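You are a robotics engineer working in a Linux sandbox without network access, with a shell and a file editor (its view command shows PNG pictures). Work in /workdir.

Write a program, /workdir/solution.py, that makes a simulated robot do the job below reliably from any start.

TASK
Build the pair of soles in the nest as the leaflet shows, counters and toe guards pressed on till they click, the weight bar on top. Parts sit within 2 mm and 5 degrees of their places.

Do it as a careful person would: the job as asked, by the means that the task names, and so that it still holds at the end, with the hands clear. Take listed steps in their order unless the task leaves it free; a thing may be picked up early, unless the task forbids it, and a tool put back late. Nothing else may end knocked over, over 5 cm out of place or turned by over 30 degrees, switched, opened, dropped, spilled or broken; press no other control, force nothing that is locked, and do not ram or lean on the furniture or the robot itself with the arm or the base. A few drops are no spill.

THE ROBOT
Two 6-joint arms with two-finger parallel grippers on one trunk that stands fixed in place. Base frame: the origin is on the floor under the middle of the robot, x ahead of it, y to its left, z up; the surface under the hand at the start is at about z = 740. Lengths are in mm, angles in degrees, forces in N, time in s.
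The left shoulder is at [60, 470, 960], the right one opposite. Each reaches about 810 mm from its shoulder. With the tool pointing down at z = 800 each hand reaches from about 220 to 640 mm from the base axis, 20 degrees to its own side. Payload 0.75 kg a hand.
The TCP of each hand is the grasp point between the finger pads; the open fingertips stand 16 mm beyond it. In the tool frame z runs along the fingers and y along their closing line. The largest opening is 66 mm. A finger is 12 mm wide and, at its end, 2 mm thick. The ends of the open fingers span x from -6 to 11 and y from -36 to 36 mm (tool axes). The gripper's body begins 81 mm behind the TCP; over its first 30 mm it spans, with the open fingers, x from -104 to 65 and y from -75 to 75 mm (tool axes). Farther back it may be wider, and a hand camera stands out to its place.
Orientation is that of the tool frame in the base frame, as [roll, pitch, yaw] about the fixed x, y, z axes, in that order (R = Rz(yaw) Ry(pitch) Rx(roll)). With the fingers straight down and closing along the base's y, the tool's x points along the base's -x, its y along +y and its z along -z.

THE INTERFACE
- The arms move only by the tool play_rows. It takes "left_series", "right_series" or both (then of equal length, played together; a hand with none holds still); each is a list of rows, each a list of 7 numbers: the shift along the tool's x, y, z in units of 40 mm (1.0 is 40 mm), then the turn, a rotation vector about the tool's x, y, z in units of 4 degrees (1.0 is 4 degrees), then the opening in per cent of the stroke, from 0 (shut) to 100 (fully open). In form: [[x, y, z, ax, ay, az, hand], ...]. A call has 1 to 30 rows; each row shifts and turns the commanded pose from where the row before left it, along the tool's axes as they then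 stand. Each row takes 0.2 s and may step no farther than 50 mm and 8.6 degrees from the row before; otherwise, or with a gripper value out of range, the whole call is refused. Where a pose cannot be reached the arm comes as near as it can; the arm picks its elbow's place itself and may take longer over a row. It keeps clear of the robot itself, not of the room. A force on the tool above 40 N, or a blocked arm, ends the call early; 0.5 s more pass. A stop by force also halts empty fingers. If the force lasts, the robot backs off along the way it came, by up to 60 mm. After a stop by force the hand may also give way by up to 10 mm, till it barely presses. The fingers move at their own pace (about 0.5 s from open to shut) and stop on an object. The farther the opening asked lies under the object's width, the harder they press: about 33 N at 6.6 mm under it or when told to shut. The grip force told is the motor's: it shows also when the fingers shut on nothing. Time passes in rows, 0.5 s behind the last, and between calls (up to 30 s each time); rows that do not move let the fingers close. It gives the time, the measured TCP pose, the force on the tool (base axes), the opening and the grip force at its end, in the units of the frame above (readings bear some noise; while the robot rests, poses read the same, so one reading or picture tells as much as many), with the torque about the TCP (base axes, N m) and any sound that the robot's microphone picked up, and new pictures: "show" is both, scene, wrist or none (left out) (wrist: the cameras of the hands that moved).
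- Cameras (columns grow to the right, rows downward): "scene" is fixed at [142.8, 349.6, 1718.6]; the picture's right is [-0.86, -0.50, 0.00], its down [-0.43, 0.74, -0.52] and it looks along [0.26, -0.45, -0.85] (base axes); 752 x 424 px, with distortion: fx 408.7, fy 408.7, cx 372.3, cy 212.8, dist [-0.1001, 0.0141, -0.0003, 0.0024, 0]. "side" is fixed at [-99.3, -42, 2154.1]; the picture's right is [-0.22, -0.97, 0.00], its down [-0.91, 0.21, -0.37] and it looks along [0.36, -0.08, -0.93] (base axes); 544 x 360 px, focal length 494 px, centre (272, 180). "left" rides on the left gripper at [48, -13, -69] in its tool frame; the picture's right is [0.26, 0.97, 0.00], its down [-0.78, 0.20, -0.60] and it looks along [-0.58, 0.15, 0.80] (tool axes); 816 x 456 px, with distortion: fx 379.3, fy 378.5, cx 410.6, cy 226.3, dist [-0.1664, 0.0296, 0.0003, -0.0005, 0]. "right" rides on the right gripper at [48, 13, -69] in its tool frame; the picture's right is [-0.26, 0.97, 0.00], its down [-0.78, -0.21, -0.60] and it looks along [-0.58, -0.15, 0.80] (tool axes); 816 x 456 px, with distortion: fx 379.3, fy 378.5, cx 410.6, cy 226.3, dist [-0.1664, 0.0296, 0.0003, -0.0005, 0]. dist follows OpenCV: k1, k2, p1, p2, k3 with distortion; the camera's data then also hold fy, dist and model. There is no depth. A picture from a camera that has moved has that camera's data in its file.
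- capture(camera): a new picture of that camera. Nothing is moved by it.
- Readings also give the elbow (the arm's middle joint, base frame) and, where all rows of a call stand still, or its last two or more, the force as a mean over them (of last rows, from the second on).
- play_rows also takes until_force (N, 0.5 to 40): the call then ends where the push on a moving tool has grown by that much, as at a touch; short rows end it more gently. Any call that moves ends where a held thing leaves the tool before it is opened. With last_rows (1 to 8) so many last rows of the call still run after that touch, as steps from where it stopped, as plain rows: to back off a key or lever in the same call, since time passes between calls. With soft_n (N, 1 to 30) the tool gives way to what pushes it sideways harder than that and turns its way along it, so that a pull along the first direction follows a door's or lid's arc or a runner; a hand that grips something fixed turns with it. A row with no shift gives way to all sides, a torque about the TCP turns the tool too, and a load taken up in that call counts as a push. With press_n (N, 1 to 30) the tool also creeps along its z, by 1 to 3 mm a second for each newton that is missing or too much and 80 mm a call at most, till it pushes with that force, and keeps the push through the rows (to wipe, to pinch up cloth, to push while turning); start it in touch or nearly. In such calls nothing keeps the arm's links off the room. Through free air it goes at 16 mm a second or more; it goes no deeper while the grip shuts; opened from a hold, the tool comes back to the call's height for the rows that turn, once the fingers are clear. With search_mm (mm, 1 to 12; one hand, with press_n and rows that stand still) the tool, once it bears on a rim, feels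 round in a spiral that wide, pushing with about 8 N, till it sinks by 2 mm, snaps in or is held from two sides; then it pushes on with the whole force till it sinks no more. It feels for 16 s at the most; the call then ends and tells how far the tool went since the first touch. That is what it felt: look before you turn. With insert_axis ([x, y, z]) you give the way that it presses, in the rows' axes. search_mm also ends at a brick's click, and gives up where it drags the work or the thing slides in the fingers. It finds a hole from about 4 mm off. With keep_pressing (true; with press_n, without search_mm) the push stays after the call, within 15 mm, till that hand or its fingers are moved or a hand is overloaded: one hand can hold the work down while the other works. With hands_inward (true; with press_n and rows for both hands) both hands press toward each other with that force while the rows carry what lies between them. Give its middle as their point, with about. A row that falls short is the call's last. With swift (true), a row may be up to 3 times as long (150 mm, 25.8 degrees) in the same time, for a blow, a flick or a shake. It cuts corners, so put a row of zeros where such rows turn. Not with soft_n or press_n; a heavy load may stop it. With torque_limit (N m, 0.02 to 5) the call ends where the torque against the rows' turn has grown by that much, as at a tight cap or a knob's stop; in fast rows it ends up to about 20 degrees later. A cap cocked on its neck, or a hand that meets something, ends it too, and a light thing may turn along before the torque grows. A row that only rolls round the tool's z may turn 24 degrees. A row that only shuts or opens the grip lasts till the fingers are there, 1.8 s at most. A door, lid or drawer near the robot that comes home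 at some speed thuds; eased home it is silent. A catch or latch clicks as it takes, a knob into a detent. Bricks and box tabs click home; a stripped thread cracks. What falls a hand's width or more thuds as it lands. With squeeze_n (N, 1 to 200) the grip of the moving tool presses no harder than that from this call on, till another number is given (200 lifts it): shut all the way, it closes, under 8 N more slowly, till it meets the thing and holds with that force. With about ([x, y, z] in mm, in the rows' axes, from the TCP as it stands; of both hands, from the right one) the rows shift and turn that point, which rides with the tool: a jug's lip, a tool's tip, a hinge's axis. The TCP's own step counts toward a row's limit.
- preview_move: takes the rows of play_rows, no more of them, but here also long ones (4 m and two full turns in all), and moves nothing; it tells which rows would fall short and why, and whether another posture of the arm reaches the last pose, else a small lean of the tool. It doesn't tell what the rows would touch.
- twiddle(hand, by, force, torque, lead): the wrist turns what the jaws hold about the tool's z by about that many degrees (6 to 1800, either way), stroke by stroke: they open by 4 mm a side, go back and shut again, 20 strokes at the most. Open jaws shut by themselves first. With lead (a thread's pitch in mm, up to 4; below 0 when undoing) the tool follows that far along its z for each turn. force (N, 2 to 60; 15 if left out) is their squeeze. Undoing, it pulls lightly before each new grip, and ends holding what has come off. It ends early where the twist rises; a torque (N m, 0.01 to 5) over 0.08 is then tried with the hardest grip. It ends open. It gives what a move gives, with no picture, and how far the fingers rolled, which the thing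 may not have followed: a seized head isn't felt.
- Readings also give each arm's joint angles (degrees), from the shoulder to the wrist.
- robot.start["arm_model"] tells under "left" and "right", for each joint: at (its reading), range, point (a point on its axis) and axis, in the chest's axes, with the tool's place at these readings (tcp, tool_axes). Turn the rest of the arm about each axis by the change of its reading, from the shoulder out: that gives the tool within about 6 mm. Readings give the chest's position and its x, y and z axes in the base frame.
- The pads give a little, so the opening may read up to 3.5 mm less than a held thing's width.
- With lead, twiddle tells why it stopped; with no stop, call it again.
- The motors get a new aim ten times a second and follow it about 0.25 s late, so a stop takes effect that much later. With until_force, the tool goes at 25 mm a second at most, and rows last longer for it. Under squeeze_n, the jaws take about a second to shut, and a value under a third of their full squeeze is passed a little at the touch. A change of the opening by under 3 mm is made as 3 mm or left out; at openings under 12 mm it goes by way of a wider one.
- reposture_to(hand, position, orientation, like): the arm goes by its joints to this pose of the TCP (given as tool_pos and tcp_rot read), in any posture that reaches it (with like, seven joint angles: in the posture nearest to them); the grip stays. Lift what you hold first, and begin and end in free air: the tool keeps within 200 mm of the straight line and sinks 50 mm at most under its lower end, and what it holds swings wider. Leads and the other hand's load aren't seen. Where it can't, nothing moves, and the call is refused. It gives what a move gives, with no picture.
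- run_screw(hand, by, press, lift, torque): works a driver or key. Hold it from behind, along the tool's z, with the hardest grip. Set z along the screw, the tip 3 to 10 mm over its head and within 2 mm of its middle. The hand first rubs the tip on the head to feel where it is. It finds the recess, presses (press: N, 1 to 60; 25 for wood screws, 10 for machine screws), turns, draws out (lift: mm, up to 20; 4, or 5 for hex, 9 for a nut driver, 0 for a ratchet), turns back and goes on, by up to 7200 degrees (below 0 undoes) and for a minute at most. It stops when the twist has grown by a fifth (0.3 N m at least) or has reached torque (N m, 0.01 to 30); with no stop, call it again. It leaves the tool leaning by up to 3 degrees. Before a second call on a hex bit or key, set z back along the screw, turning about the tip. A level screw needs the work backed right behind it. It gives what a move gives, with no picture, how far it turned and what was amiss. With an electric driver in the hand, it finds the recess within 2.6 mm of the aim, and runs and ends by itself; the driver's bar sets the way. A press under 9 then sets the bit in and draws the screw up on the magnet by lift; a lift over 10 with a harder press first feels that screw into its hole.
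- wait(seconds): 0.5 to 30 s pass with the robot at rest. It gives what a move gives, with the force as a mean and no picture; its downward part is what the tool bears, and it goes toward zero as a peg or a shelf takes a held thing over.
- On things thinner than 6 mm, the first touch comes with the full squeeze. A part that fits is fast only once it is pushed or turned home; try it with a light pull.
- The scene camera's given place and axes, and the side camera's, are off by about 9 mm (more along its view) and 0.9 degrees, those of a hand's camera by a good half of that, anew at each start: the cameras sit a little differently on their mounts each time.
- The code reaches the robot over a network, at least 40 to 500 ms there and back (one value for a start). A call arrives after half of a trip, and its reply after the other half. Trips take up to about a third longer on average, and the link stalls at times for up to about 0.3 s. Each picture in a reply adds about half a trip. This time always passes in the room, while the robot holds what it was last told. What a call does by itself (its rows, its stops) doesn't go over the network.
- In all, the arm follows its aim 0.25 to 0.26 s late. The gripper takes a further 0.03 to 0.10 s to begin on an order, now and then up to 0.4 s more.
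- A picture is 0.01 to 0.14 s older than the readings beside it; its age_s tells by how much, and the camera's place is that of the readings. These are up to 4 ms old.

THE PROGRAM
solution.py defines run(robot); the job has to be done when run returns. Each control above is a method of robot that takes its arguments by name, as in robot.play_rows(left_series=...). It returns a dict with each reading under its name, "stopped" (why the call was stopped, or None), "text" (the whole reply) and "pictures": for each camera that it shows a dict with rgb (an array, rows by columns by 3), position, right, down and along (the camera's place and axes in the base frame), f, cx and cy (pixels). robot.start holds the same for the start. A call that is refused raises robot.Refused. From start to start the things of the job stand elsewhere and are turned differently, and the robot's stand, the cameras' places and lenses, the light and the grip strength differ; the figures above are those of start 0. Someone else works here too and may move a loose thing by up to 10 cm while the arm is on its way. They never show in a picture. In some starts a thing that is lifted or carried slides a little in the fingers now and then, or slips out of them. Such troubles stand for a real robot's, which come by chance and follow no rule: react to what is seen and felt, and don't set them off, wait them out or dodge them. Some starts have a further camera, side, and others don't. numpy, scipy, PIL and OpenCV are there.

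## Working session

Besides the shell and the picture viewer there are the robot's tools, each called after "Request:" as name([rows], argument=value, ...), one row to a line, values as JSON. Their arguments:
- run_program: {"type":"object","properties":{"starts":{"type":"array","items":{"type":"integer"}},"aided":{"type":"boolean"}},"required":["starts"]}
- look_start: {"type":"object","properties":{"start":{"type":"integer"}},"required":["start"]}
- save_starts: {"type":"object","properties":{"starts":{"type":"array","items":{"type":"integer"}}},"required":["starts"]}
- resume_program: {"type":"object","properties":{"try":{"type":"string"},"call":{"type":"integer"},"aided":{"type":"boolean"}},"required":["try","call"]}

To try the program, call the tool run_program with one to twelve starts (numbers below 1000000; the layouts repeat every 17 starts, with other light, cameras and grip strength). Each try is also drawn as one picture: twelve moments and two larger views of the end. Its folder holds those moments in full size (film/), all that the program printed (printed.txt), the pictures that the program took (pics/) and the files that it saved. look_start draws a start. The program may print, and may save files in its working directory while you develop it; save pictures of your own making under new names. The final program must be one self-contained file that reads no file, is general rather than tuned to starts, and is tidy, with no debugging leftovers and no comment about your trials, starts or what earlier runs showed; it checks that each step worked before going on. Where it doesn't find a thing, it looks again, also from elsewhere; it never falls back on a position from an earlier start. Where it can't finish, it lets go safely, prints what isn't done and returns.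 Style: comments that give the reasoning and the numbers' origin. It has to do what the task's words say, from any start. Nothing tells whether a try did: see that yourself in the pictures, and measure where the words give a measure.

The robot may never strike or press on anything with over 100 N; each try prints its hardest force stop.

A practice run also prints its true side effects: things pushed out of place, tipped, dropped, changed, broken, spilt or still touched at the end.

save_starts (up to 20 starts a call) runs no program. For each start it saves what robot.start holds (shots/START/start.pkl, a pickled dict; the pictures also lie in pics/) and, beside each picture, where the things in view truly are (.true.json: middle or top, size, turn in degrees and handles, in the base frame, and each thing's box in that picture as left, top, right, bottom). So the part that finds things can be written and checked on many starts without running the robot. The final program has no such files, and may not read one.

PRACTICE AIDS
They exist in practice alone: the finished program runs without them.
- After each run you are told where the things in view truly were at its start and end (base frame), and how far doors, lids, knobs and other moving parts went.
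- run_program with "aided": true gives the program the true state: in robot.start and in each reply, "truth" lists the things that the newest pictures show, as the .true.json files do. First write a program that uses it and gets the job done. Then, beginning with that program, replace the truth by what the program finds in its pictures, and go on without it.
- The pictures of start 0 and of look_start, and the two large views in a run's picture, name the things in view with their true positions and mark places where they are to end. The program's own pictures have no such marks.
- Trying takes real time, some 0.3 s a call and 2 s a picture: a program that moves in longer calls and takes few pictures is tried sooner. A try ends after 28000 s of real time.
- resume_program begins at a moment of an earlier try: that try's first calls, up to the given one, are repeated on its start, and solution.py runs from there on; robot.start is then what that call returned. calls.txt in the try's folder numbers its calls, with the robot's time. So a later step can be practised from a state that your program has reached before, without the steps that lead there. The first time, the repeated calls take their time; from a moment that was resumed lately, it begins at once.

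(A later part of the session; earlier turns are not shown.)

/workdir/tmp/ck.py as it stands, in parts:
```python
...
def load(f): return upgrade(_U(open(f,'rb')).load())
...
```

View /workdir/runs/050_start98/film.png

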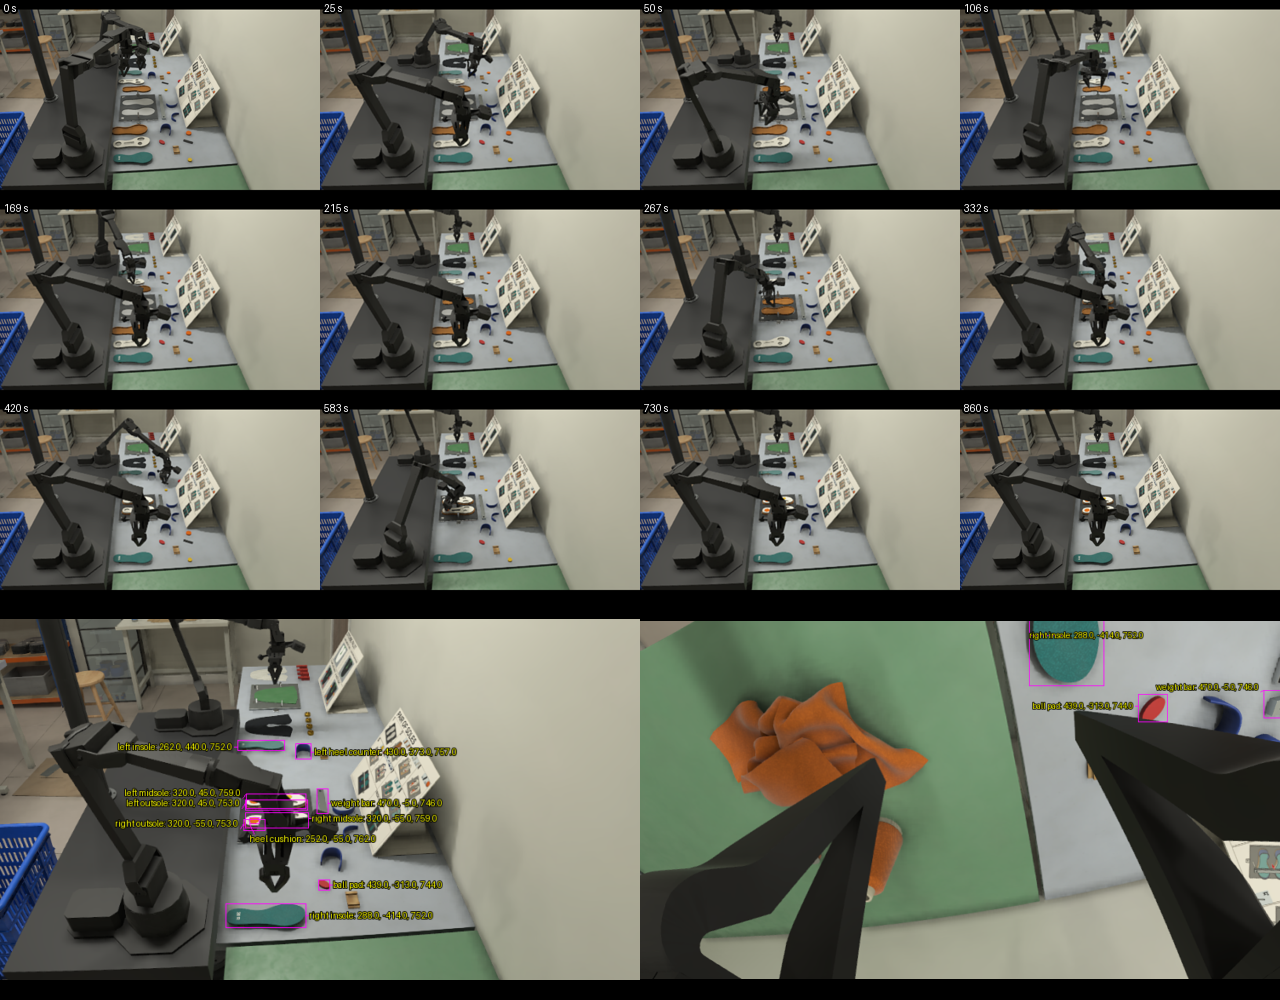

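```bash
cd /workdir && cat src/k_job.py
```

```text
# ---------------------------------------------------------------- handling one part

# These are led down by hand; the others have no room for the fingers and drop in from the rim.
GUIDED = (*WALLS, 'midsole', 'insole', 'weight bar')
HOVER = 2.5  # over a rim, so that a landing's scatter of 2 mm doesn't touch it


def feelers(thing):
    """The points of a thing that have to lie true; a round one has only its middle."""
    return thing.shape.outline if period_of(thing.kind) > 1 else np.zeros((1, 3))


def nearest_turn(seat, thing):
    """The seat, turned to the thing as far as that leaves the thing looking the same."""
    turn = yaw_of(thing.pose) - yaw_of(seat)
    return seat @ flat(0, 0, 0, turn - wrap(turn, period_of(thing.kind)))


def misfit(thing, seat):
    """How far the worst point of a thing lies off its seat: sideways, and above it."""
    outline = SHAPES[thing.name].outline
    error = apply(thing.pose, outline) - apply(nearest_turn(seat, thing), outline)
    return np.array([norm(error[:, :2]).max(), error[:, 2].max()])


class Handler(Bench):
    """Takes parts up and sets them down."""

    def held(self):
        return next((thing for thing in self.map.things if thing.holder), None)

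    def lying_on(self, base):
        """The loose parts that lie on a thing."""
        top = heights([base])
        return [part for part in self.others(base, self.nest, *self.built.values())
                if part.pose[2, 3] > base.pose[2, 3] + 1.5 - 3 * (base is self.nest)
                and (at_cells(top, footprint(part, part.pose)) > TABLE).any()]

    def check_on(self, thing, arm):
        """Makes sure, by the arm's newest picture, that a thing is still there and lies free."""
        self.map.loosen(thing, spread((1.5, 1.5, 0), (0, 0, 1)))
        picture, before = Picture(arm, *arm.snapshot()), thing.pose
        self.absorb([picture], wanted=self.missing())
        note(' view', self.map.support([picture], thing), to_twist(inverse(before) @ thing.pose) / spread(1, 1), thing.pose[:3, 3], picture=picture)
        if 0 <= self.borne_out([picture], thing) < 0.4:
            self.hunt(thing, before[:3, 3])
            raise Setback('it is not where it was')
        if self.lying_on(thing):
            raise Setback('something lies on it')

    def take(self, thing, arm, grasp):
        """Grips a thing, after two last looks at it on the way down: it may have been moved."""
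        clear = thing.shape.height - grasp.tips + 7
        thing.tried.append((arm, grasp))
        thing.tamped = arm.snapped = False
        self.go(arm, raised(thing.pose @ grasp.hand, clear + 45), grip=grasp.opening, show=True)
        self.check_on(thing, arm)
        arm.land(raised(thing.pose @ grasp.hand, clear), show=True)
        self.check_on(thing, arm)
        goal, leeway = thing.pose @ grasp.hand, (grasp.opening - grasp.width) / 2 - abs(grasp.aside)
        arm.true_up(goal, TIP + np.outer((-0.5, 0.5), (0, grasp.opening, 0)), clear, 0.3 * leeway)
        arm.lower(raised(goal, 0.5))
        # Nipped at its upper edge the thin shank would squirt away, so the tips go down to its bed.
        arm.dip(goal[2, 3] + (-1.2 if thing.kind == 'shank' else 0.5))
        found = inverse(arm.hand) @ thing.pose
        # 15 N hold the light parts without marring them; what bears a load gets the full squeeze.
        arm.set_grip(0, squeeze_n=200 if thing.kind in (*WALLS, 'weight bar') else 15)
        note(' grip', arm.opening, grasp.width, arm.squeeze, (arm.hand - goal)[:3, 3], arm.push)
        # The table keeps a fallen wall aslant between the fingers, which makes it seem thicker.
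        if not 0.4 * grasp.width < arm.opening < grasp.width + (7 if thing.roll else 3):
            self.map.loosen(thing, spread((3, 3, 0), (0, 0, 5)))
            raise Setback('the fingers did not find it')
        self.enter_held(thing, arm, grasp, found)

    def raise_held(self, thing):
        """Lifts a thing that was just taken; the heavy bar slowly, and from nearer if need be."""
        arm = thing.holder
        if thing.kind == 'weight bar':
            hand = raised(Planner(self, thing).slid_nearer(BAR_LEVERAGE), 2)
            note('  slide', (hand - arm.hand)[:3, 3], arm.leverage(arm.hand), arm.leverage(hand))
            arm.bear(BAR_WEIGHT)
            arm.play(arm.line([hand], 10) + arm.between(hand, raised(hand, TRAVEL + 10 - TABLE), 7))
        else:
            arm.move(raised(arm.hand, 25))
        if arm.opening < 0.4 * thing.grasp.width:
            raise Setback('it has slipped out of the fingers')

    def enter_held(self, thing, arm, grasp, found):
        """Enters a thing as held: where the open hand found it, but centred and squared."""
        off = to_twist(found @ grasp.hand) * [1, 0, 1, 0, 1, 0]
        thing.grasp = grasp
        held = from_twist(off) @ shift(y=grasp.aside) @ inverse(grasp.hand)
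        self.map.put(thing, held, spread((0.6, 0.6, 0.4), 1.5), arm)

    def enter_released(self, thing, level):
        """Enters a thing as let go: on the table it lies flat, in a seat it may have stuck."""
        pose = flat(*thing.pose[:2, 3], level, yaw_of(thing.pose))
        doubt = ((3, 3, 0.15), (0.05, 0.05, 5)) if level == TABLE else ((1, 1, 1.5), (2, 2, 1.5))
        self.map.put(thing, pose, spread(*doubt))

    def measure_held(self, thing):
        """Measures the held thing and what is under it, and gives its pose in the hand."""
        arm = thing.holder
        # The pads give by 0.04 mm per newton; the rest of the lost width is the thing's own give.
        share = min(1.0, (arm.opening + 0.04 * arm.squeeze) / thing.grasp.width)
        thing.shape = SHAPES[thing.name].squashed(thing.grasp.hand, share)
        shot, before = arm.snapshot(), thing.value
        self.map.loosen(thing, spread((0.4, 0.3, 0.2), 0.5))
        picture = Picture(arm, *shot)
        self.absorb([picture], 14)
        if self.borne_out([picture], thing) < 0.55:  # it may have slid or turned in the fingers
            note('  doubt', self.map.support([picture], thing), picture=picture)
            hand, camera = self.map.hand(picture), self.map.camera(picture)
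            steps = np.eye(6)[[0, 2, 4, 5]] * spread(3, 8)
            steps = np.vstack([0 * steps[0], steps, -steps, 2 * steps, -2 * steps])
            best = max((Sighting([(picture, camera)], thing, hand @ shift(*TIP) @ from_twist(step)
                                 @ shift(*-TIP) @ before, spread(4, 10), self.others())
                        for step in steps), key=lambda sighting: sighting.hits)
            shape, picture = thing.shape, Picture(arm, *shot)
            self.map.put(thing, inverse(hand) @ best.pose, spread(1, 2), arm)
            thing.shape = shape
            self.absorb([picture], 8)
        note(' held', self.map.support([picture], thing), to_twist(inverse(before) @ thing.value) / spread(1, 1), arm.opening, picture.wobble / spread(1, 1), picture=picture)
        if self.borne_out([picture], thing) < 0.35:
            raise Setback('it does not show in the fingers as it should')
        return from_twist(picture.wobble) @ thing.value

    def line_up(self, thing, seat, height, tolerance, dip=0.0):
        """Brings the held thing true over its seat, until a picture bears that out."""
        for attempt in range(5):
            held = self.measure_held(thing)
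            goal = nearest_turn(seat(), thing) @ inverse(held)
            if not thing.holder.true_up(goal, apply(held, feelers(thing)), height,
                                        tolerance + 0.15 * attempt, dip):
                break
        return goal

    def lay_true(self, insole, seat):
        """Lays an insole down, anew till it lies well within the 2 mm that the walls leave it."""
        for attempt in range(4):
            insole.holder.dip(self.line_up(insole, seat, HOVER, 0.6, HOVER)[2, 3])
            note('  laid', misfit(insole, seat()))
            if misfit(insole, seat())[0] < 1.0 + 0.15 * attempt:
                break

    def lead_down(self, thing, seat):
        """Leads the held thing past its rim and down to its seat; gives whether it got there."""
        arm, rim = thing.holder, HOLD[thing.kind][1]
        if thing.kind == 'midsole':
            # Its play is least 1.5 mm below the rim, and the fingers can't follow it much deeper.
            arm.dip(self.line_up(thing, seat, rim + HOVER, 0.45, HOVER + 1.5)[2, 3] + rim - 3.5)
            self.measure_held(thing)
            note('  down', misfit(thing, seat()), arm.push, to_twist(inverse(seat()) @ thing.pose) / spread(1, 1))
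            return misfit(thing, seat())[1] < rim - 1
        goal = self.line_up(thing, seat, rim + HOVER, 0.6, HOVER)
        if not arm.dip(goal[2, 3] + rim - 3):
            return False
        arm.lower(raised(goal, HOVER if thing.kind == 'insole' else 0.0), show=True)
        self.measure_held(thing)
        note('  down', misfit(thing, seat()), arm.push, to_twist(inverse(nearest_turn(seat(), thing)) @ thing.pose) / spread(1, 1))
        if misfit(thing, seat())[1] > 0.7 * rim and not arm.snapped:
            return False
        if thing.kind == 'insole':
            self.lay_true(thing, seat)
        else:  # dipped till it bears, the bar would rub the soles off their places
            arm.dip(goal[2, 3] + 1.5 * (thing.kind == 'weight bar'))
        if thing.kind in WALLS and not arm.snapped:
            # Pressed at its bend a wall rears up at its ends, and clicks only once they are down.
            foot = apply(thing.pose, [*apply(thing.grasp.hand, TIP)[:2], 0])
            inward = apply(thing.pose, thing.shape.outline).mean(0) - foot
            with contextlib.suppress(Setback):  # a stop by force only ends this try
                arm.press(foot, np.cross((0, 0, 1), inward) / norm(inward))
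        return arm.snapped or thing.kind not in WALLS

    def put(self, thing, seat, turn):
        """Puts the held thing into its seat, which is a function, as pictures keep refining it."""
        arm, rim = thing.holder, HOLD[thing.kind][1]
        if thing.kind == 'insole' and misfit(thing, seat()).max() < 5:
            # Lifted out again, it could catch on a wall, so it is only nudged into place.
            self.lay_true(thing, seat)
            return self.let_go(thing, seat()[2, 3])
        self.raise_held(thing)
        for _ in range(4):
            self.go(arm, raised(seat() @ turn @ inverse(thing.value), rim + 14), show=True)
            if thing.kind not in GUIDED:
                self.line_up(thing, seat, rim + HOVER, 0.45)
                break
            if self.lead_down(thing, seat):
                break
        else:
            raise Setback('it does not go in')
        note('  let go', misfit(thing, seat()), to_twist(inverse(nearest_turn(seat(), thing)) @ thing.pose) / spread(1, 1))
        self.let_go(thing, seat()[2, 3])

    def tamp(self, thing, seat):
        """Pushes a thing that has stuck on its way in down to its seat, with shut fingertips."""
        thing.tamped = True
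        _, arm, touch, _ = Planner(self, thing, touches(thing)).best(thing.pose, [thing.pose])
        if arm is None:
            return
        goal = thing.pose @ touch.hand
        self.go(arm, raised(goal, 4), grip=0, squeeze_n=15)
        arm.true_up(goal, TIP[None], 4, 1.5, 6)
        note('  tamp', thing.name, arm.side, misfit(thing, seat), goal[:3, 3])
        arm.dip((nearest_turn(seat, thing) @ touch.hand)[2, 3])
        self.map.loosen(thing, spread((1, 1, 3), (6, 6, 1) if thing.foot is None else 1.5))
        arm.move(raised(arm.hand, 25))

    def nudge(self, thing, arm, grasp):
        """Shoves a thing a millimetre or so with a closing finger, which is finer than the arm."""
        goal = thing.pose @ grasp.hand
        self.go(arm, raised(goal, 20), grip=grasp.opening)
        arm.true_up(goal, TIP[None], 20, 1.0)
        arm.lower(raised(goal, 1))
        if arm.dip(goal[2, 3]):
            picture, cloud = Picture(arm, *arm.snapshot()), thing.shape.cloud
            self.absorb([picture])
            # The outline is filled in, as the finger's edge may meet it between two of its points.
            surface = np.linspace(cloud[:-1], cloud[1:], 8)[:, norm(np.diff(cloud, axis=0)) < 6]
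            x, y, z = apply(picture.mount @ self.map.seen(picture, thing), surface).T
            facing = y[(abs(x - TIP[0]) < 6) & (abs(y) < arm.opening / 2) & (z < TIP[2])]
            note('  nudge', thing.name, arm.side, np.degrees(np.arcsin(grasp.hand[2, 0])), grasp.hand[:3, 3], arm.hand[:3, 1] * grasp.push, arm.opening, facing.min(), facing.max(), (arm.hand - goal)[:3, 3], picture=picture)
            if len(facing):
                touch = max(-np.sign(grasp.push) * facing)
                arm.set_grip(2 * (touch - abs(grasp.push)), squeeze_n=15)
                note('  closed', arm.grip, arm.opening, arm.squeeze)
                arm.set_grip(grasp.opening)
        arm.move(raised(arm.hand, 25))

    def let_go(self, thing, level):
        """Opens the fingers, leaving the thing on a level, and draws the hand straight up."""
        arm = thing.holder
        thing.clicked = arm.snapped and thing.kind in WALLS
        self.enter_released(thing, level)
        # A finger that grazed a fitted wall on its way up would drag the sole out of its pocket.
        arm.set_grip(thing.grasp.opening + (5 if thing.clicked else -3))
        arm.bear(0)
        arm.move(raised(arm.hand, 25))

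    def set_down(self, thing, spot):
        """Sets the held thing on the table."""
        arm, goal = thing.holder, spot @ thing.grasp.release
        self.go(arm, raised(goal, 10))
        arm.lower(raised(goal, 1))
        arm.dip(goal[2, 3] + 1)
        self.let_go(thing, TABLE)
        if thing.roll:  # it tips and rocks, and has to be found anew
            self.hunt(thing, spot[:3, 3])

    def free_hand(self):
        """After a setback: what the hand still holds is set down, what it lost is looked for."""
        arm, thing = self.working, self.held()
        if thing and thing.kind in WALLS and arm.snapped:  # lifting it would lift the whole sole
            return self.let_go(thing, thing.pose[2, 3])
        if thing:
            arm.set_grip(0)
        if thing and arm.opening < 0.4 * thing.grasp.width:
            arm.bear(0)
            self.hunt(thing, thing.pose[:3, 3])
        elif thing and thing.pose[2, 3] < TABLE + 3:
            self.let_go(thing, TABLE)
        elif thing:
            self.set_down(thing, Planner(self, thing).spot_for_held())
        elif arm and arm.grip == 0:
            arm.set_grip(min(arm.opening + LEEWAY - 3, STROKE))


# ---------------------------------------------------------------- the job

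class Job(Handler):
    """Fills the seats in the leaflet's order."""

    def seat(self, kind, foot):
        """Where a part belongs, going by the part that takes it."""
        if kind == 'weight bar':
            return self.nest.pose @ shift(z=OUTSOLE_FLOOR + 14 + 4)
        if kind == 'outsole':
            return self.nest.pose @ shift(y=POCKET_Y * SIDES[foot])
        if kind == 'midsole':
            return self.built['outsole', foot].pose @ shift(z=OUTSOLE_FLOOR)
        return self.built['midsole', foot].pose @ place_on_midsole(kind, foot)

    def sole(self, foot):
        """The parts built in on one side, the outsole first."""
        return [part for (_, side), part in self.built.items() if side == foot]

    def allow_for_play(self):
        """A touch can shift each sole in its pocket, and less so its parts in one another."""
        for foot in SIDES:
            self.map.loosen_together(self.sole(foot), spread((0.4, 0.4, 0), (0, 0, 0.2)))
            for part in self.sole(foot):
                self.map.loosen(part, spread((0.15, 0.15, 0), (0, 0, 0.1)))

    # ---- checking

    def fills_recess(self, picture, thing, seat):
        """Whether a shank's dark fills its recess and keeps inside it, give or take 2 pixels."""
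        outline = thing.shape.outline
        along = np.roll(outline, -1, 0) - np.roll(outline, 1, 0)
        outward = np.cross(along, (0, 0, 1)) / norm(along)[:, None]
        rings = [outline + offset * outward + [0, 0, thing.shape.height] for offset in (-1.6, 1.6)]
        seen = inverse(self.map.camera(picture)) @ seat
        rgb = at_pixels(picture.image, project(apply(seen, rings)))
        inside, outside = rgb[..., 1] < 0.55 * np.median(rgb[1, :, 1])
        note('  fill', inside.mean(), outside.mean(), picture=picture)
        return inside.mean() > 0.9 and outside.mean() < 0.05

    def sits(self, thing, kind, foot):
        """Whether the map has a thing on its seat; on a rim it would be 3.6 mm high or more."""
        seat = self.seat(kind, foot)
        aside, above = misfit(thing, seat)
        return norm((thing.pose - seat)[:2, 3]) < 1.6 and aside < 3.0 and above < 1.8

    def look_at(self, seat, thing):
        """Pictures of a seat from two sides, as one view can't tell a high edge from a far one."""
        views = self.views(seat[:3, 3], 150 + thing.shape.radius, 2, apart=95 * DEG)
        return self.pictures_from(views)

    def inspect(self, thing, kind, foot):
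        """Whether a part that was just placed sits, or has clicked home."""
        self.allow_for_play()
        pictures = self.look_at(self.seat(kind, foot), thing)
        if kind == 'shank':  # its edges can't be told from the recess's
            self.map.forget(thing)
        self.absorb(pictures)
        note('  after', self.map.support(pictures, thing), misfit(thing, self.seat(kind, foot)), to_twist(inverse(nearest_turn(self.seat(kind, foot), thing)) @ thing.pose) / spread(1, 1), thing.pose[:3, 3], picture=pictures[-1])
        seat = self.seat(kind, foot)
        if kind == 'shank' and all(self.fills_recess(picture, thing, seat) for picture in pictures):
            self.map.put(thing, seat, spread((0.5, 0.5, 0.1), (0.1, 0.1, 1)))
            return True
        if self.borne_out(pictures, thing) < 0.5:
            self.hunt(thing, seat[:3, 3])
        if thing not in self.map.things:
            return False
        return thing.clicked if kind in WALLS else self.sits(thing, kind, foot)

    def spares(self, kind, foot):
        """The parts for a seat that are not built in."""
        return [part for part in self.parts if part.kind == kind and part.foot in (foot, None)
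                and part not in self.built.values()]

    def filled(self, kind, foot):
        """Whether a seat is filled; a part that lies there is inspected, and counted if it sits."""
        for thing in self.spares(kind, foot):
            if (thing in self.map.things and thing.tried
                    and norm((thing.pose - self.seat(kind, foot))[:2, 3]) < 12):
                if self.inspect(thing, kind, foot):
                    self.map.settle(thing, self.seat(kind, foot)[2, 3])
                    self.built[kind, foot] = thing
                note('RESULT', kind, foot, (kind, foot) in self.built)
        return (kind, foot) in self.built

    # ---- building

    def choose(self, kind, foot):
        """The part for a seat: of two like ones, that on the nest, else that on the foot's side."""
        spares = self.spares(kind, foot)
        if not any(part in self.map.things for part in spares):
            self.hunt(spares[0])
        spares = [part for part in spares if part in self.map.things]
        if not spares:
            raise Setback('it is nowhere to be seen')
        on_nest = self.lying_on(self.nest)
        return max(spares, key=lambda part: (part in on_nest, part.pose[1, 3] * SIDES.get(foot, 0)))

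    def fetch(self, thing):
        """Gets a thing out of a tight place. The bar, held off its middle, can only be slid."""
        planner = Planner(self, thing, tight_grasps(thing))
        cost, arm, grasp, _ = planner.best(thing.pose, [thing.pose], exact=False)
        if cost == np.inf:
            self.hunt(thing, thing.pose[:3, 3])
            raise Setback(f'no arm can take the {thing.name}')
        note(' fetch', thing.name, thing.pose[:3, 3], arm.side, cost, grasp.aside, grasp.hand[:3, 3], heading_of(grasp.hand) / DEG, np.degrees(np.arcsin(grasp.hand[2, 0])))
        self.take(thing, arm, grasp)
        if thing.kind == 'weight bar':
            arm.play(arm.line([planner.slid_nearer(BAR_LEVERAGE - 100)], 10))
            self.let_go(thing, TABLE)
        else:
            self.raise_held(thing)
            self.set_down(thing, planner.spot_for_held())

    def carry(self, thing, arm, grasp, spot):
        """Takes a thing to a spot on the table."""
        if arm is None:
            self.fetch(thing)
            return
        note(' carry', thing.name, thing.pose[:3, 3], arm.side, spot[:3, 3], yaw_of(spot) / DEG)
        self.take(thing, arm, grasp)
        self.raise_held(thing)
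        self.set_down(thing, spot)

    def advance(self, kind, foot):
        """The next move toward filling a seat: clear the way, hand the part on, or fit it."""
        thing = self.choose(kind, foot)
        for other in self.lying_on(self.nest) + self.lying_on(thing) + [thing]:
            if other is not thing or thing.roll:
                return self.carry(other, *Planner(self, other).by_way_of_table(other.pose)[1:])
        planner, turns = Planner(self, thing), turns_of(kind)
        # How high over its seat the fingers let it go.
        height = ({'insole': HOVER, 'midsole': 3.0}.get(kind, 0) if kind in GUIDED
                  else HOLD[kind][1] + HOVER)
        goals = [raised(self.seat(kind, foot) @ turn, height) for turn in turns]
        cost, arm, grasp, k = planner.best(thing.pose, goals)
        note(kind, foot, thing.pose[:3, 3], 'cost', cost, arm and arm.side, grasp and np.degrees(np.arcsin(grasp.hand[2, 0])))
        aside, above = misfit(thing, self.seat(kind, foot))
        stuck = kind in (*RECESS, 'midsole') and aside < 4 and above < HOLD[kind][1] + 0.5
        if stuck and (arm is None or not thing.tamped):
            return self.tamp(thing, self.seat(kind, foot))
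        if cost > 10:
            roundabout, *leg = planner.by_way_of_table(thing.pose, goals)
            if roundabout + 6 <= cost:
                return self.carry(thing, *leg)
        self.take(thing, arm, grasp)
        self.allow_for_play()
        self.put(thing, lambda: self.seat(kind, foot), turns[k])

    def drift(self, foot):
        """The places of a sole's parts, by the nest alone, and how far each lies off its own.

        The insole may have rubbed the parts under it across their play, so they are taken to lie
        midway between where they were last seen and their places in the outsole.
        """
        parts = self.sole(foot)
        offsets = [place_on_midsole(part.kind, foot)[:3, 3] for part in parts]
        places, seen = apply(self.seat('outsole', foot), offsets), [p.pose[:3, 3] for p in parts]
        return places, seen - places + HIDDEN[:, None] * (apply(parts[0].pose, offsets) - seen) / 2

    def centre(self, foot):
        """Brings a finished sole, which pressing has shoved, back to the middle of its pocket.

        The plays of outsole, midsole and pad add up to 2.4 mm, which is more than is allowed.
        """
        for _ in range(6):
            places, drift = self.drift(foot)
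            note(' drift', foot, unevenness(drift), *drift[:, :2].round(1))
            if at_worst(drift).max() < 1.4:
                return
            planners = [Planner(self, part, straddles(part, places, drift))
                        for part in self.sole(foot) if part.kind in ('outsole', *WALLS)]
            plans = [(*p.best(p.thing.pose, [p.thing.pose]), p.thing) for p in planners]
            _, arm, grasp, _, thing = min(plans, key=lambda plan: plan[0])
            if arm is None:
                return
            note(' plan', grasp.cost / 100)
            self.nudge(thing, arm, grasp)
            self.map.loosen_together(self.sole(foot), spread((1, 1, 0), (0, 0, 0.7)))
            self.absorb(self.look_at(self.seat('insole', foot), self.built['insole', foot]))

    def fill(self, kind, foot):
        """Works on one seat till it is filled; gives the last setback if that fails."""
        trouble = 'it does not sit'
        for _ in range(14):
            checkpoint(self)
            try:
                self.free_hand()
                if self.filled(kind, foot):
                    return None
                self.advance(kind, foot)
            except Setback as setback:
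                trouble = str(setback)
                note('SETBACK', setback)
        return trouble

    def build(self):
        """Fills the seats one by one; gives the trouble that stopped it, if any."""
        for shank in [part for part in self.parts if part.kind == 'shank']:
            if shank not in self.map.things:  # unseen, it might be buried under a sole
                self.hunt(shank)
        for kind, foot in ORDER:
            if (kind, foot) not in self.built and (trouble := self.fill(kind, foot)):
                return trouble
            if kind == 'insole':
                with contextlib.suppress(Setback):  # each part still sits in the one that takes it
                    self.centre(foot)
        return None

    def withdraw(self, refused):
        """Sets down what is still held, and takes the open hand well clear of the work."""
        for _ in range(4):
            try:
                self.free_hand()
                if self.working:
                    self.park(self.working)
                return
            except (Setback, refused) as setback:
                print(f'Withdrawing: {setback}')

    def undone(self):
        return [f'{foot or ""} {kind}'.strip() for kind, foot in ORDER
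                if (kind, foot) not in self.built]


def run(robot):
    """Does the job, leaves the hands clear, and prints what could not be done."""
    job = Job(robot)
    try:
        job.survey()
        trouble = job.build()
    except (Setback, robot.Refused) as setback:
        trouble = str(setback)
    job.withdraw(robot.Refused)
    if job.undone():
        print(f'Not done: {", ".join(job.undone())} ({trouble}).')
    else:
        print('Both soles are built, with the weight bar on top.')
```

```bash
cd /workdir && cat > tmp/sheet98.py <<'E'
import json, glob, numpy as np, cv2
fs = sorted(glob.glob('runs/050_start98/pics/*_left.png'))
P = np.array([695,264,748.])
tiles=[]
sel=[]
for f in fs:
    j=json.load(open(f[:-4]+'.json'))
    pos,r,d,a=[np.array(j[k]) for k in ('position','right','down','along')]
    v=P-pos
    z=v@a
    if z<20: continue
    u=j['cx']+j['f']*(v@r)/z; w=j['cy']+j['f']*(v@d)/z
    if 0<u<816 and 0<w<456: sel.append((f,round(u),round(w),round(z)))
print(len(fs)); 
for s in sel: print(s)
E
python tmp/sheet98.py; cat runs/050_start98/pics/365_left.json | head -40
```

```text
86
('runs/050_start98/pics/000_left.png', 470, 347, 512)
('runs/050_start98/pics/008_left.png', 672, 376, 466)
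('runs/050_start98/pics/010_left.png', 680, 294, 389)
('runs/050_start98/pics/011_left.png', 483, 454, 386)
('runs/050_start98/pics/013_left.png', 556, 332, 336)
('runs/050_start98/pics/014_left.png', 319, 381, 342)
('runs/050_start98/pics/016_left.png', 31, 183, 262)
('runs/050_start98/pics/019_left.png', 42, 327, 305)
('runs/050_start98/pics/049_left.png', 738, 339, 425)
('runs/050_start98/pics/052_left.png', 394, 421, 433)
('runs/050_start98/pics/076_left.png', 503, 428, 490)
('runs/050_start98/pics/148_left.png', 589, 406, 465)
('runs/050_start98/pics/175_left.png', 474, 378, 237)
('runs/050_start98/pics/275_left.png', 476, 351, 269)
('runs/050_start98/pics/276_left.png', 486, 408, 239)
('runs/050_start98/pics/282_left.png', 547, 436, 386)
('runs/050_start98/pics/286_left.png', 542, 426, 392)
('runs/050_start98/pics/288_left.png', 543, 428, 392)
('runs/050_start98/pics/333_left.png', 266, 91, 189)
('runs/050_start98/pics/334_left.png', 313, 173, 223)
('runs/050_start98/pics/335_left.png', 347, 168, 343)
('runs/050_start98/pics/336_left.png', 321, 110, 323)
('runs/050_start98/pics/337_left.png', 406, 173, 361)
('runs/050_start98/pics/338_left.png', 407, 116, 195)
('runs/050_start98/pics/339_left.png', 411, 102, 195)
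('runs/050_start98/pics/341_left.png', 410, 105, 196)
('runs/050_start98/pics/342_left.png', 405, 110, 195)
('runs/050_start98/pics/343_left.png', 402, 110, 197)
('runs/050_start98/pics/344_left.png', 405, 103, 196)
('runs/050_start98/pics/345_left.png', 410, 104, 197)
('runs/050_start98/pics/346_left.png', 401, 109, 195)
('runs/050_start98/pics/347_left.png', 402, 108, 195)
('runs/050_start98/pics/348_left.png', 407, 100, 196)
('runs/050_start98/pics/349_left.png', 407, 101, 195)
('runs/050_start98/pics/350_left.png', 402, 110, 195)
('runs/050_start98/pics/351_left.png', 402, 108, 196)
('runs/050_start98/pics/352_left.png', 406, 104, 196)
('runs/050_start98/pics/354_left.png', 408, 100, 196)
('runs/050_start98/pics/355_left.png', 403, 110, 195)
('runs/050_start98/pics/356_left.png', 400, 110, 194)
('runs/050_start98/pics/357_left.png', 406, 97, 196)
('runs/050_start98/pics/358_left.png', 410, 102, 196)
('runs/050_start98/pics/359_left.png', 403, 109, 195)
('runs/050_start98/pics/360_left.png', 399, 110, 196)
('runs/050_start98/pics/361_left.png', 406, 99, 195)
('runs/050_start98/pics/362_left.png', 411, 105, 197)
('runs/050_start98/pics/363_left.png', 403, 112, 196)
('runs/050_start98/pics/364_left.png', 403, 110, 197)
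('runs/050_start98/pics/365_left.png', 408, 97, 195)
{"position": [555.4, 260.4, 899.7], "right": [-0.1431, 0.9846, -0.1], "down": [0.4668, 0.1562, 0.8705], "along": [0.8727, 0.0778, -0.482], "f": 379.3, "cx": 410.6, "cy": 226.3, "fy": 378.5, "dist": [-0.1664, 0.0296, 0.0003, -0.0005, 0], "model": "radial", "age_s": 0.05}
```

```bash
cd /workdir && python - <<'E'
import cv2, numpy as np
names=['013','175','276','333','335','338']
ims=[]
for n in names:
    im=cv2.imread(f'runs/050_start98/pics/{n}_left.png'); cv2.putText(im,n,(10,30),0,1,(0,0,255),2); ims.append(im)
cv2.imwrite('tmp/s98.png', np.vstack([np.hstack(ims[i:i+2]) for i in (0,2,4)]))
E
```

```text
(no output)
```

View /workdir/tmp/s98.png

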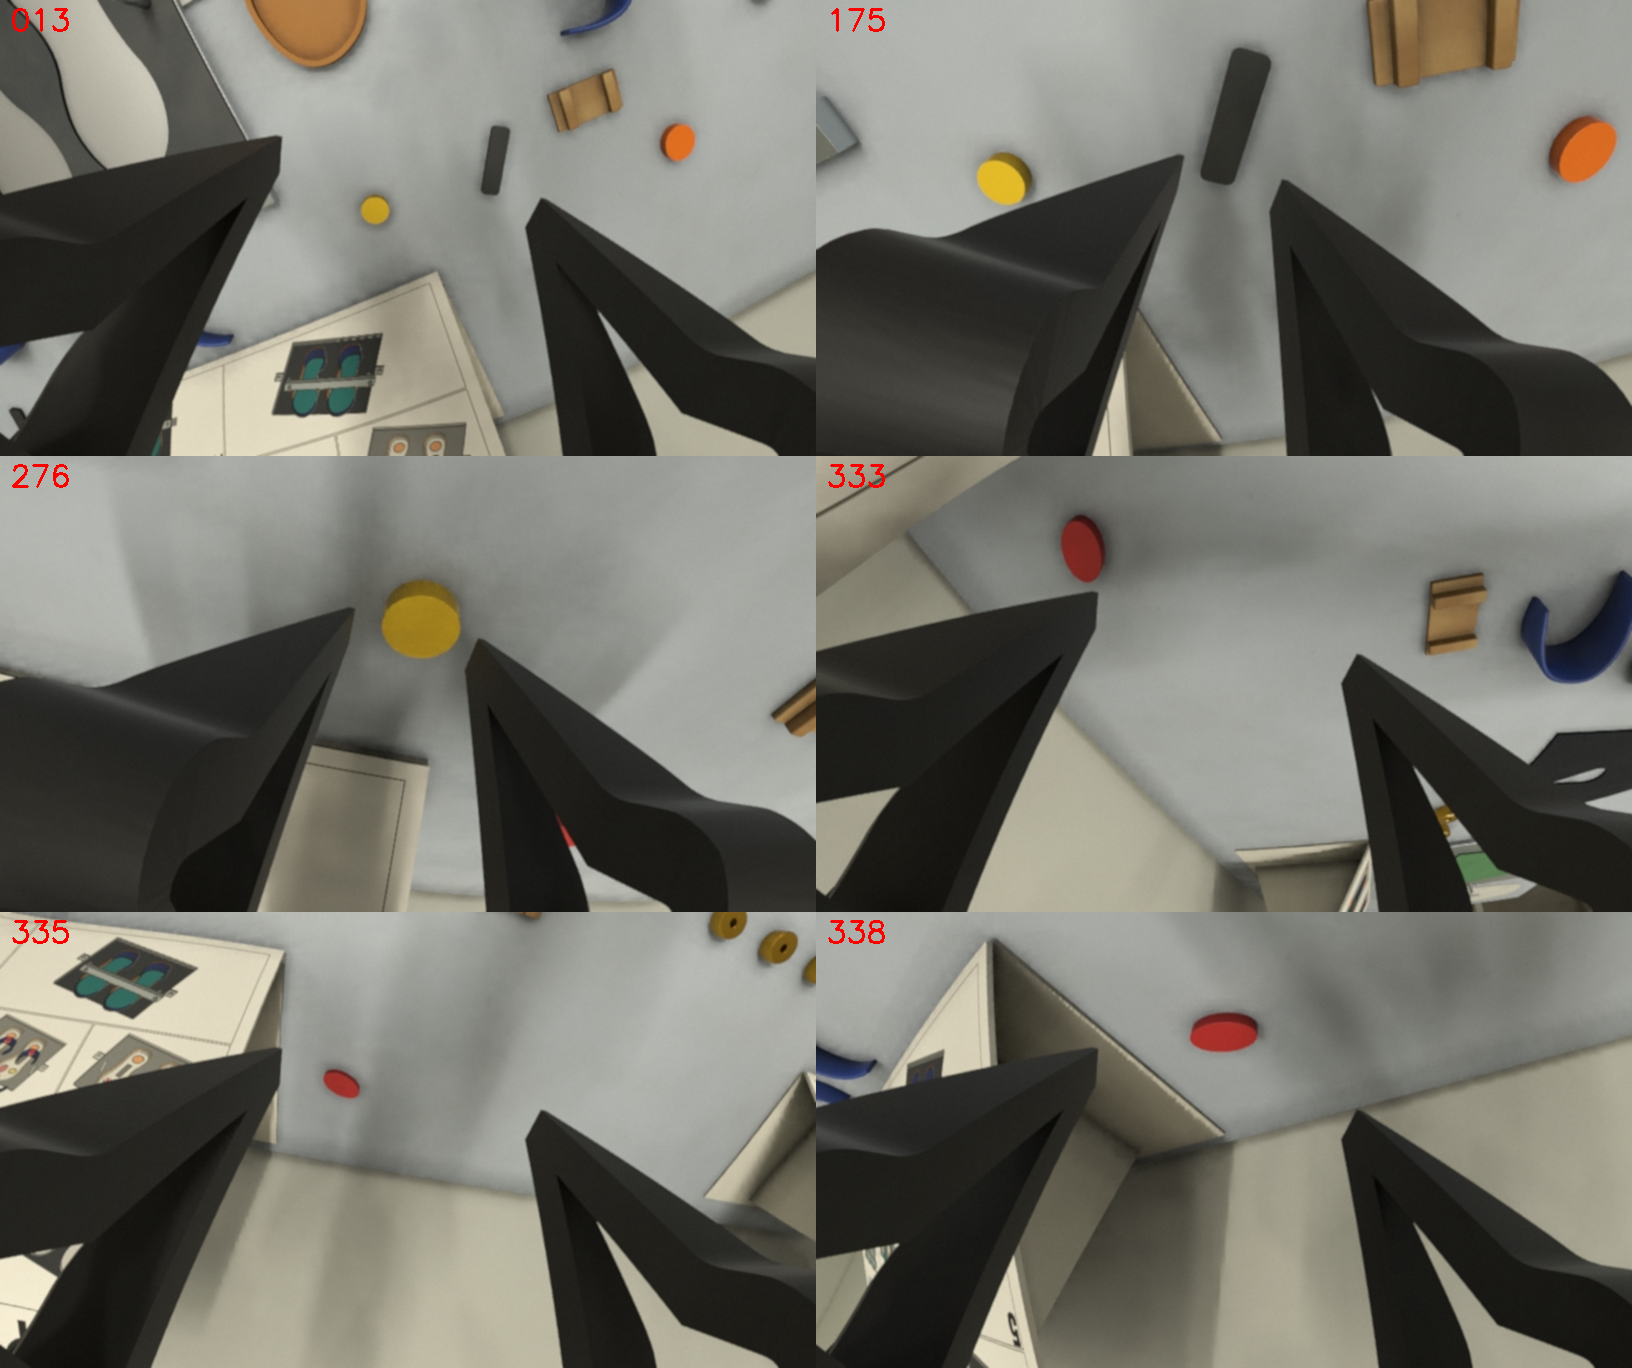

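```bash
cd /workdir && cat tmp/ck.py tmp/mc5.py tmp/q3.py; ls runs/031_start30/ck | head -50; ls runs | grep -E "start(13|30|47|64|81|98)$"; cat build.py
```

```text
exec(open('/workdir/tmp/dev.py').read());_ov=overlay;exec(open('/workdir/tmp/logger.py').read())
def load(f): return upgrade(_U(open(f,'rb')).load())
def pic_of(run,B,n,side=None):
    S,L=pickle.load(open(run+'/log.pkl','rb'));fs=[f for f in sorted(glob.glob(run+'/pics/*.png'),key=lambda f:(int(os.path.basename(f).split('_')[0]),f)) if '/000_' not in f]
    ks=[(m,c) for m,(_,_,r) in enumerate(L,1) for c in sorted(r.get('pictures') or {})];fs=fs[len(fs)-len(ks):]
    (m,side),f=next(x for x in zip(ks,fs) if x[0][0]==n);a=B.arms[side]
    r=next(r for _,_,r in L[n-1::-1] if side+'_width' in r);a.read(dict(r,pictures={}))
    return Picture(a,cv2.imread(f)[...,::-1],a.joints,a.opening)
exec(open('/workdir/tmp/ck.py').read())
import time
def note(*a,**k): pass
C=[c for k in (0,1) for c in pickle.load(open('tmp/mc1_%d.pkl'%k,'rb'))]
C=[c for c in C if c[-1]==np.inf]+[(15,'runs/039_start49/ck/0239_701.6.pkl',('side pad','left'),flat(678,147,740),np.inf)]
for lay,f,k,p,_ in C[int(sys.argv[1])::2]:
    J=load(f);t=J.choose(*k);t0=time.time()
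    P=Planner(J,t,tight_grasps(t));c,arm,g,_=P.best(p,[p],exact=False)
    print(lay,f[5:],k,p[:2,3].round(),round(yaw_of(p)/DEG),round(c,1),arm and (arm.side,round(g.aside),g.hand[:2,3].round(),round(heading_of(g.hand)/DEG),round(np.degrees(np.arcsin(g.hand[2,0])))),round(time.time()-t0,1),flush=True)
exec(open('/workdir/tmp/mc1.py').read().split("if __name__")[0])
import time
def hold(J,bar,arm,g):
    arm.joints=arm.aim=arm.solve(bar.pose@g.hand,0.0);arm.opening=22;J.enter_held(bar,arm,g,inverse(arm.hand)@bar.pose)
if __name__=='__main__':
  for lay,d in sorted(cases().items()):
    for f in sorted(glob.glob(d+'/ck/*.pkl'))[::-1]:
        J=load(f)
        if ('weight bar',None) in J.built or J.held() or any(t.kind=='weight bar' and t.tried for t in J.parts): continue
        break
    bar=J.choose('weight bar',None);P=Planner(J,bar)
    c,arm,g,k=P.best(bar.pose,[J.seat('weight bar',None)@t for t in turns_of('weight bar')])
    p=bar.pose;hold(J,bar,arm,g);t0=time.time();h=Planner(J,bar).slid_nearer(BAR_LEVERAGE)
    print(lay,len(J.built),p[:2,3].round(),(p-J.nest.pose)[:2,3].round(),arm.side,(h-arm.hand)[:2,3].round(),round(arm.leverage(arm.hand)),round(arm.leverage(h)),round(time.time()-t0,1))
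0034_131.0.pkl
0067_215.9.pkl
0069_223.6.pkl
0091_265.0.pkl
0093_272.9.pkl
0111_306.8.pkl
0113_314.6.pkl
0141_364.6.pkl
0143_372.6.pkl
0169_418.3.pkl
0171_425.8.pkl
0190_462.2.pkl
0192_469.4.pkl
0209_506.2.pkl
0211_513.2.pkl
0225_545.2.pkl
0227_552.8.pkl
0240_581.1.pkl
0242_588.4.pkl
0261_625.3.pkl
0263_632.8.pkl
0275_661.5.pkl
0277_669.6.pkl
0294_703.2.pkl
0296_710.5.pkl
0330_765.6.pkl
0332_774.7.pkl
0356_823.5.pkl
0358_830.7.pkl
0391_888.8.pkl
0393_896.2.pkl
0418_942.3.pkl
0420_949.7.pkl
0456_1009.4.pkl
0458_1017.3.pkl
0484_1062.2.pkl
0486_1070.1.pkl
0507_1109.6.pkl
019_start13
031_start30
040_start64
047_start81
050_start98
import sys,glob,re
s='\n'.join(open(f).read() for f in sorted(glob.glob('/workdir/src/[a-z]_*.py')))
if len(sys.argv)>1: s=s.replace('def run(robot)','def real_run(robot)')+open('/workdir/tmp/logger.py').read()+open(sys.argv[1]).read()
else: s=re.sub(r'(?m)^ *(note|checkpoint)\(.*\)\n','',s)
open('/workdir/solution.py','w').write(s)
compile(s,'solution.py','exec')
```

```bash
cd /workdir && ls src && grep -n "def solve" -A45 src/*arm*.py | head -150; grep -n "def hand_pose" -A12 src/*.py; grep -n "^BODY" -B3 -A12 src/*.py
```

```text
a_geom.py
b_shapes.py
c_picture.py
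d_kin.py
e_map.py
f_arm.py
g_find.py
h_room.py
i_bench.py
j_grasp.py
k_job.py
90:    def solve(self, hand, spare=8 * DEG):
91-        """The joints for a pose, or None unless each has some range to spare.
92-
93-        A nearly straight elbow is avoided too, since the arm can't correct outward from there.
94-        """
95-        joints = self.calibration.joints(hand)
96-        if (joints is None or joints[2] - self.linkage.crank < min(5 * spare, 20 * DEG)
97-                or (joints < self.linkage.low + spare).any()
98-                or (joints > self.linkage.high - spare).any()):
99-            return None
100-        barred = spare > 2 * DEG and any(abs(joints - bad).max() < 8 * DEG for bad in self.barred)
101-        return None if barred or self.room(joints) < spare / DEG else joints
102-
103-    def room(self, joints):
104-        """How many mm the gripper stays off the robot's own body.
105-
106-        The base stands behind x = 200 and below z = 832, a tapering pedestal under the shoulder.
107-        """
108-        hull = apply(self.linkage.pose(joints), HULL)
109-        return min((hull[:, ::2] - (200, 832)).max(1).min(),
110-                   (norm(hull[:, :2] - self.linkage.shoulder[:2])
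111-                    - np.interp(hull[:, 2], (850, 1000), (130, 75))).min())
112-
113-    def slopes(self, joints, points):
114-        """How points of the hand move with each joint: (joint, point, xyz) in mm per radian."""
115-        here = apply(self.calibration.hand(joints), points)
116-        return np.array([apply(self.calibration.hand(joints + step), points) - here
117-                         for step in np.eye(6) / 1e4]) * 1e4
118-
119-    def winding(self, force):
120-        """How far the joints must be sent past their place for the fingertips to bear a force."""
121-        return -self.slopes(self.joints, TIP[None])[:, 0] @ force / self.SPRING
122-
123-    def bear(self, load):
124-        """Winds the joints' springs up for a load of this many newtons in the hand."""
125-        change = self.winding((0, 0, -load)) - self.wind
126-        self.bias, self.usual_bias, self.wind = change + [self.bias, self.usual_bias, self.wind]
127-
128-    def leverage(self, hand):
129-        """How far from the shoulder the hand and its load weigh: midway from wrist to TCP."""
130-        return norm((apply(hand, (0, 0, -self.linkage.hand / 2)) - self.linkage.shoulder)[:2])
131-
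132-    def between(self, start, end, pace):
133-        """Poses along a straight line, at most pace mm and 7.5 degrees apart.
134-
135-        The hand turns the way round that the wrist's range allows, and a held part stays level.
src/f_arm.py:21:def hand_pose(at, heading=0.0, pitch=0.0):
src/f_arm.py-22-    """The hand with its fingers down, closing along a level line, and leaning about that line.
src/f_arm.py-23-
src/f_arm.py-24-    At heading 0 the camera looks ahead, and a positive pitch points the fingers ahead too.
src/f_arm.py-25-    """
src/f_arm.py-26-    return frame(about_z(heading) @ DOWN @ about_y(-pitch), at)
src/f_arm.py-27-
src/f_arm.py-28-
src/f_arm.py-29-def heading_of(hand):
src/f_arm.py-30-    return np.arctan2(-hand[0, 1], hand[1, 1])
src/f_arm.py-31-
src/f_arm.py-32-
src/f_arm.py-33-def raised(pose, height):
src/f_arm.py-5-DOWN = np.diag([-1.0, 1, -1])
src/f_arm.py-6-TIP = np.array([2.5, 0, 16])  # middle of the fingers' ends, in the tool's frame
src/f_arm.py-7-# The gripper's body from the data sheet, and the camera that stands out of it.
src/f_arm.py:8:BODY = np.vstack([np.mgrid[-104:65:7j, -75:75:7j, -111:-81:2j].reshape(3, -1).T,
src/f_arm.py-9-                  np.mgrid[-45:45:3j, -45:45:3j, -200:-140:3j].reshape(3, -1).T,
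src/f_arm.py-10-                  [(x, y, z) for x, z in ((65, -56), (32, -81)) for y in (-35, 0, 35)]])
src/f_arm.py-11-# The corners of the gripper that the robot keeps off its own body, as preview_move shows.
src/f_arm.py-12-HULL = np.array([(-104, 0, -81), (34, 0, -56), (34, 0, -81), (0, 75, -81), (0, -75, -81)]
src/f_arm.py-13-                + [(x, sign * y, z) for x in (-10, 12) for sign in (-1, 1)
src/f_arm.py-14-                   for y, z in ((36, 16), (40, -22), (48, -56))])
src/f_arm.py-15-
src/f_arm.py-16-
src/f_arm.py-17-class Setback(Exception):
src/f_arm.py-18-    """A step did not work out; the part is looked for and tried anew."""
src/f_arm.py-19-
src/f_arm.py-20-
```

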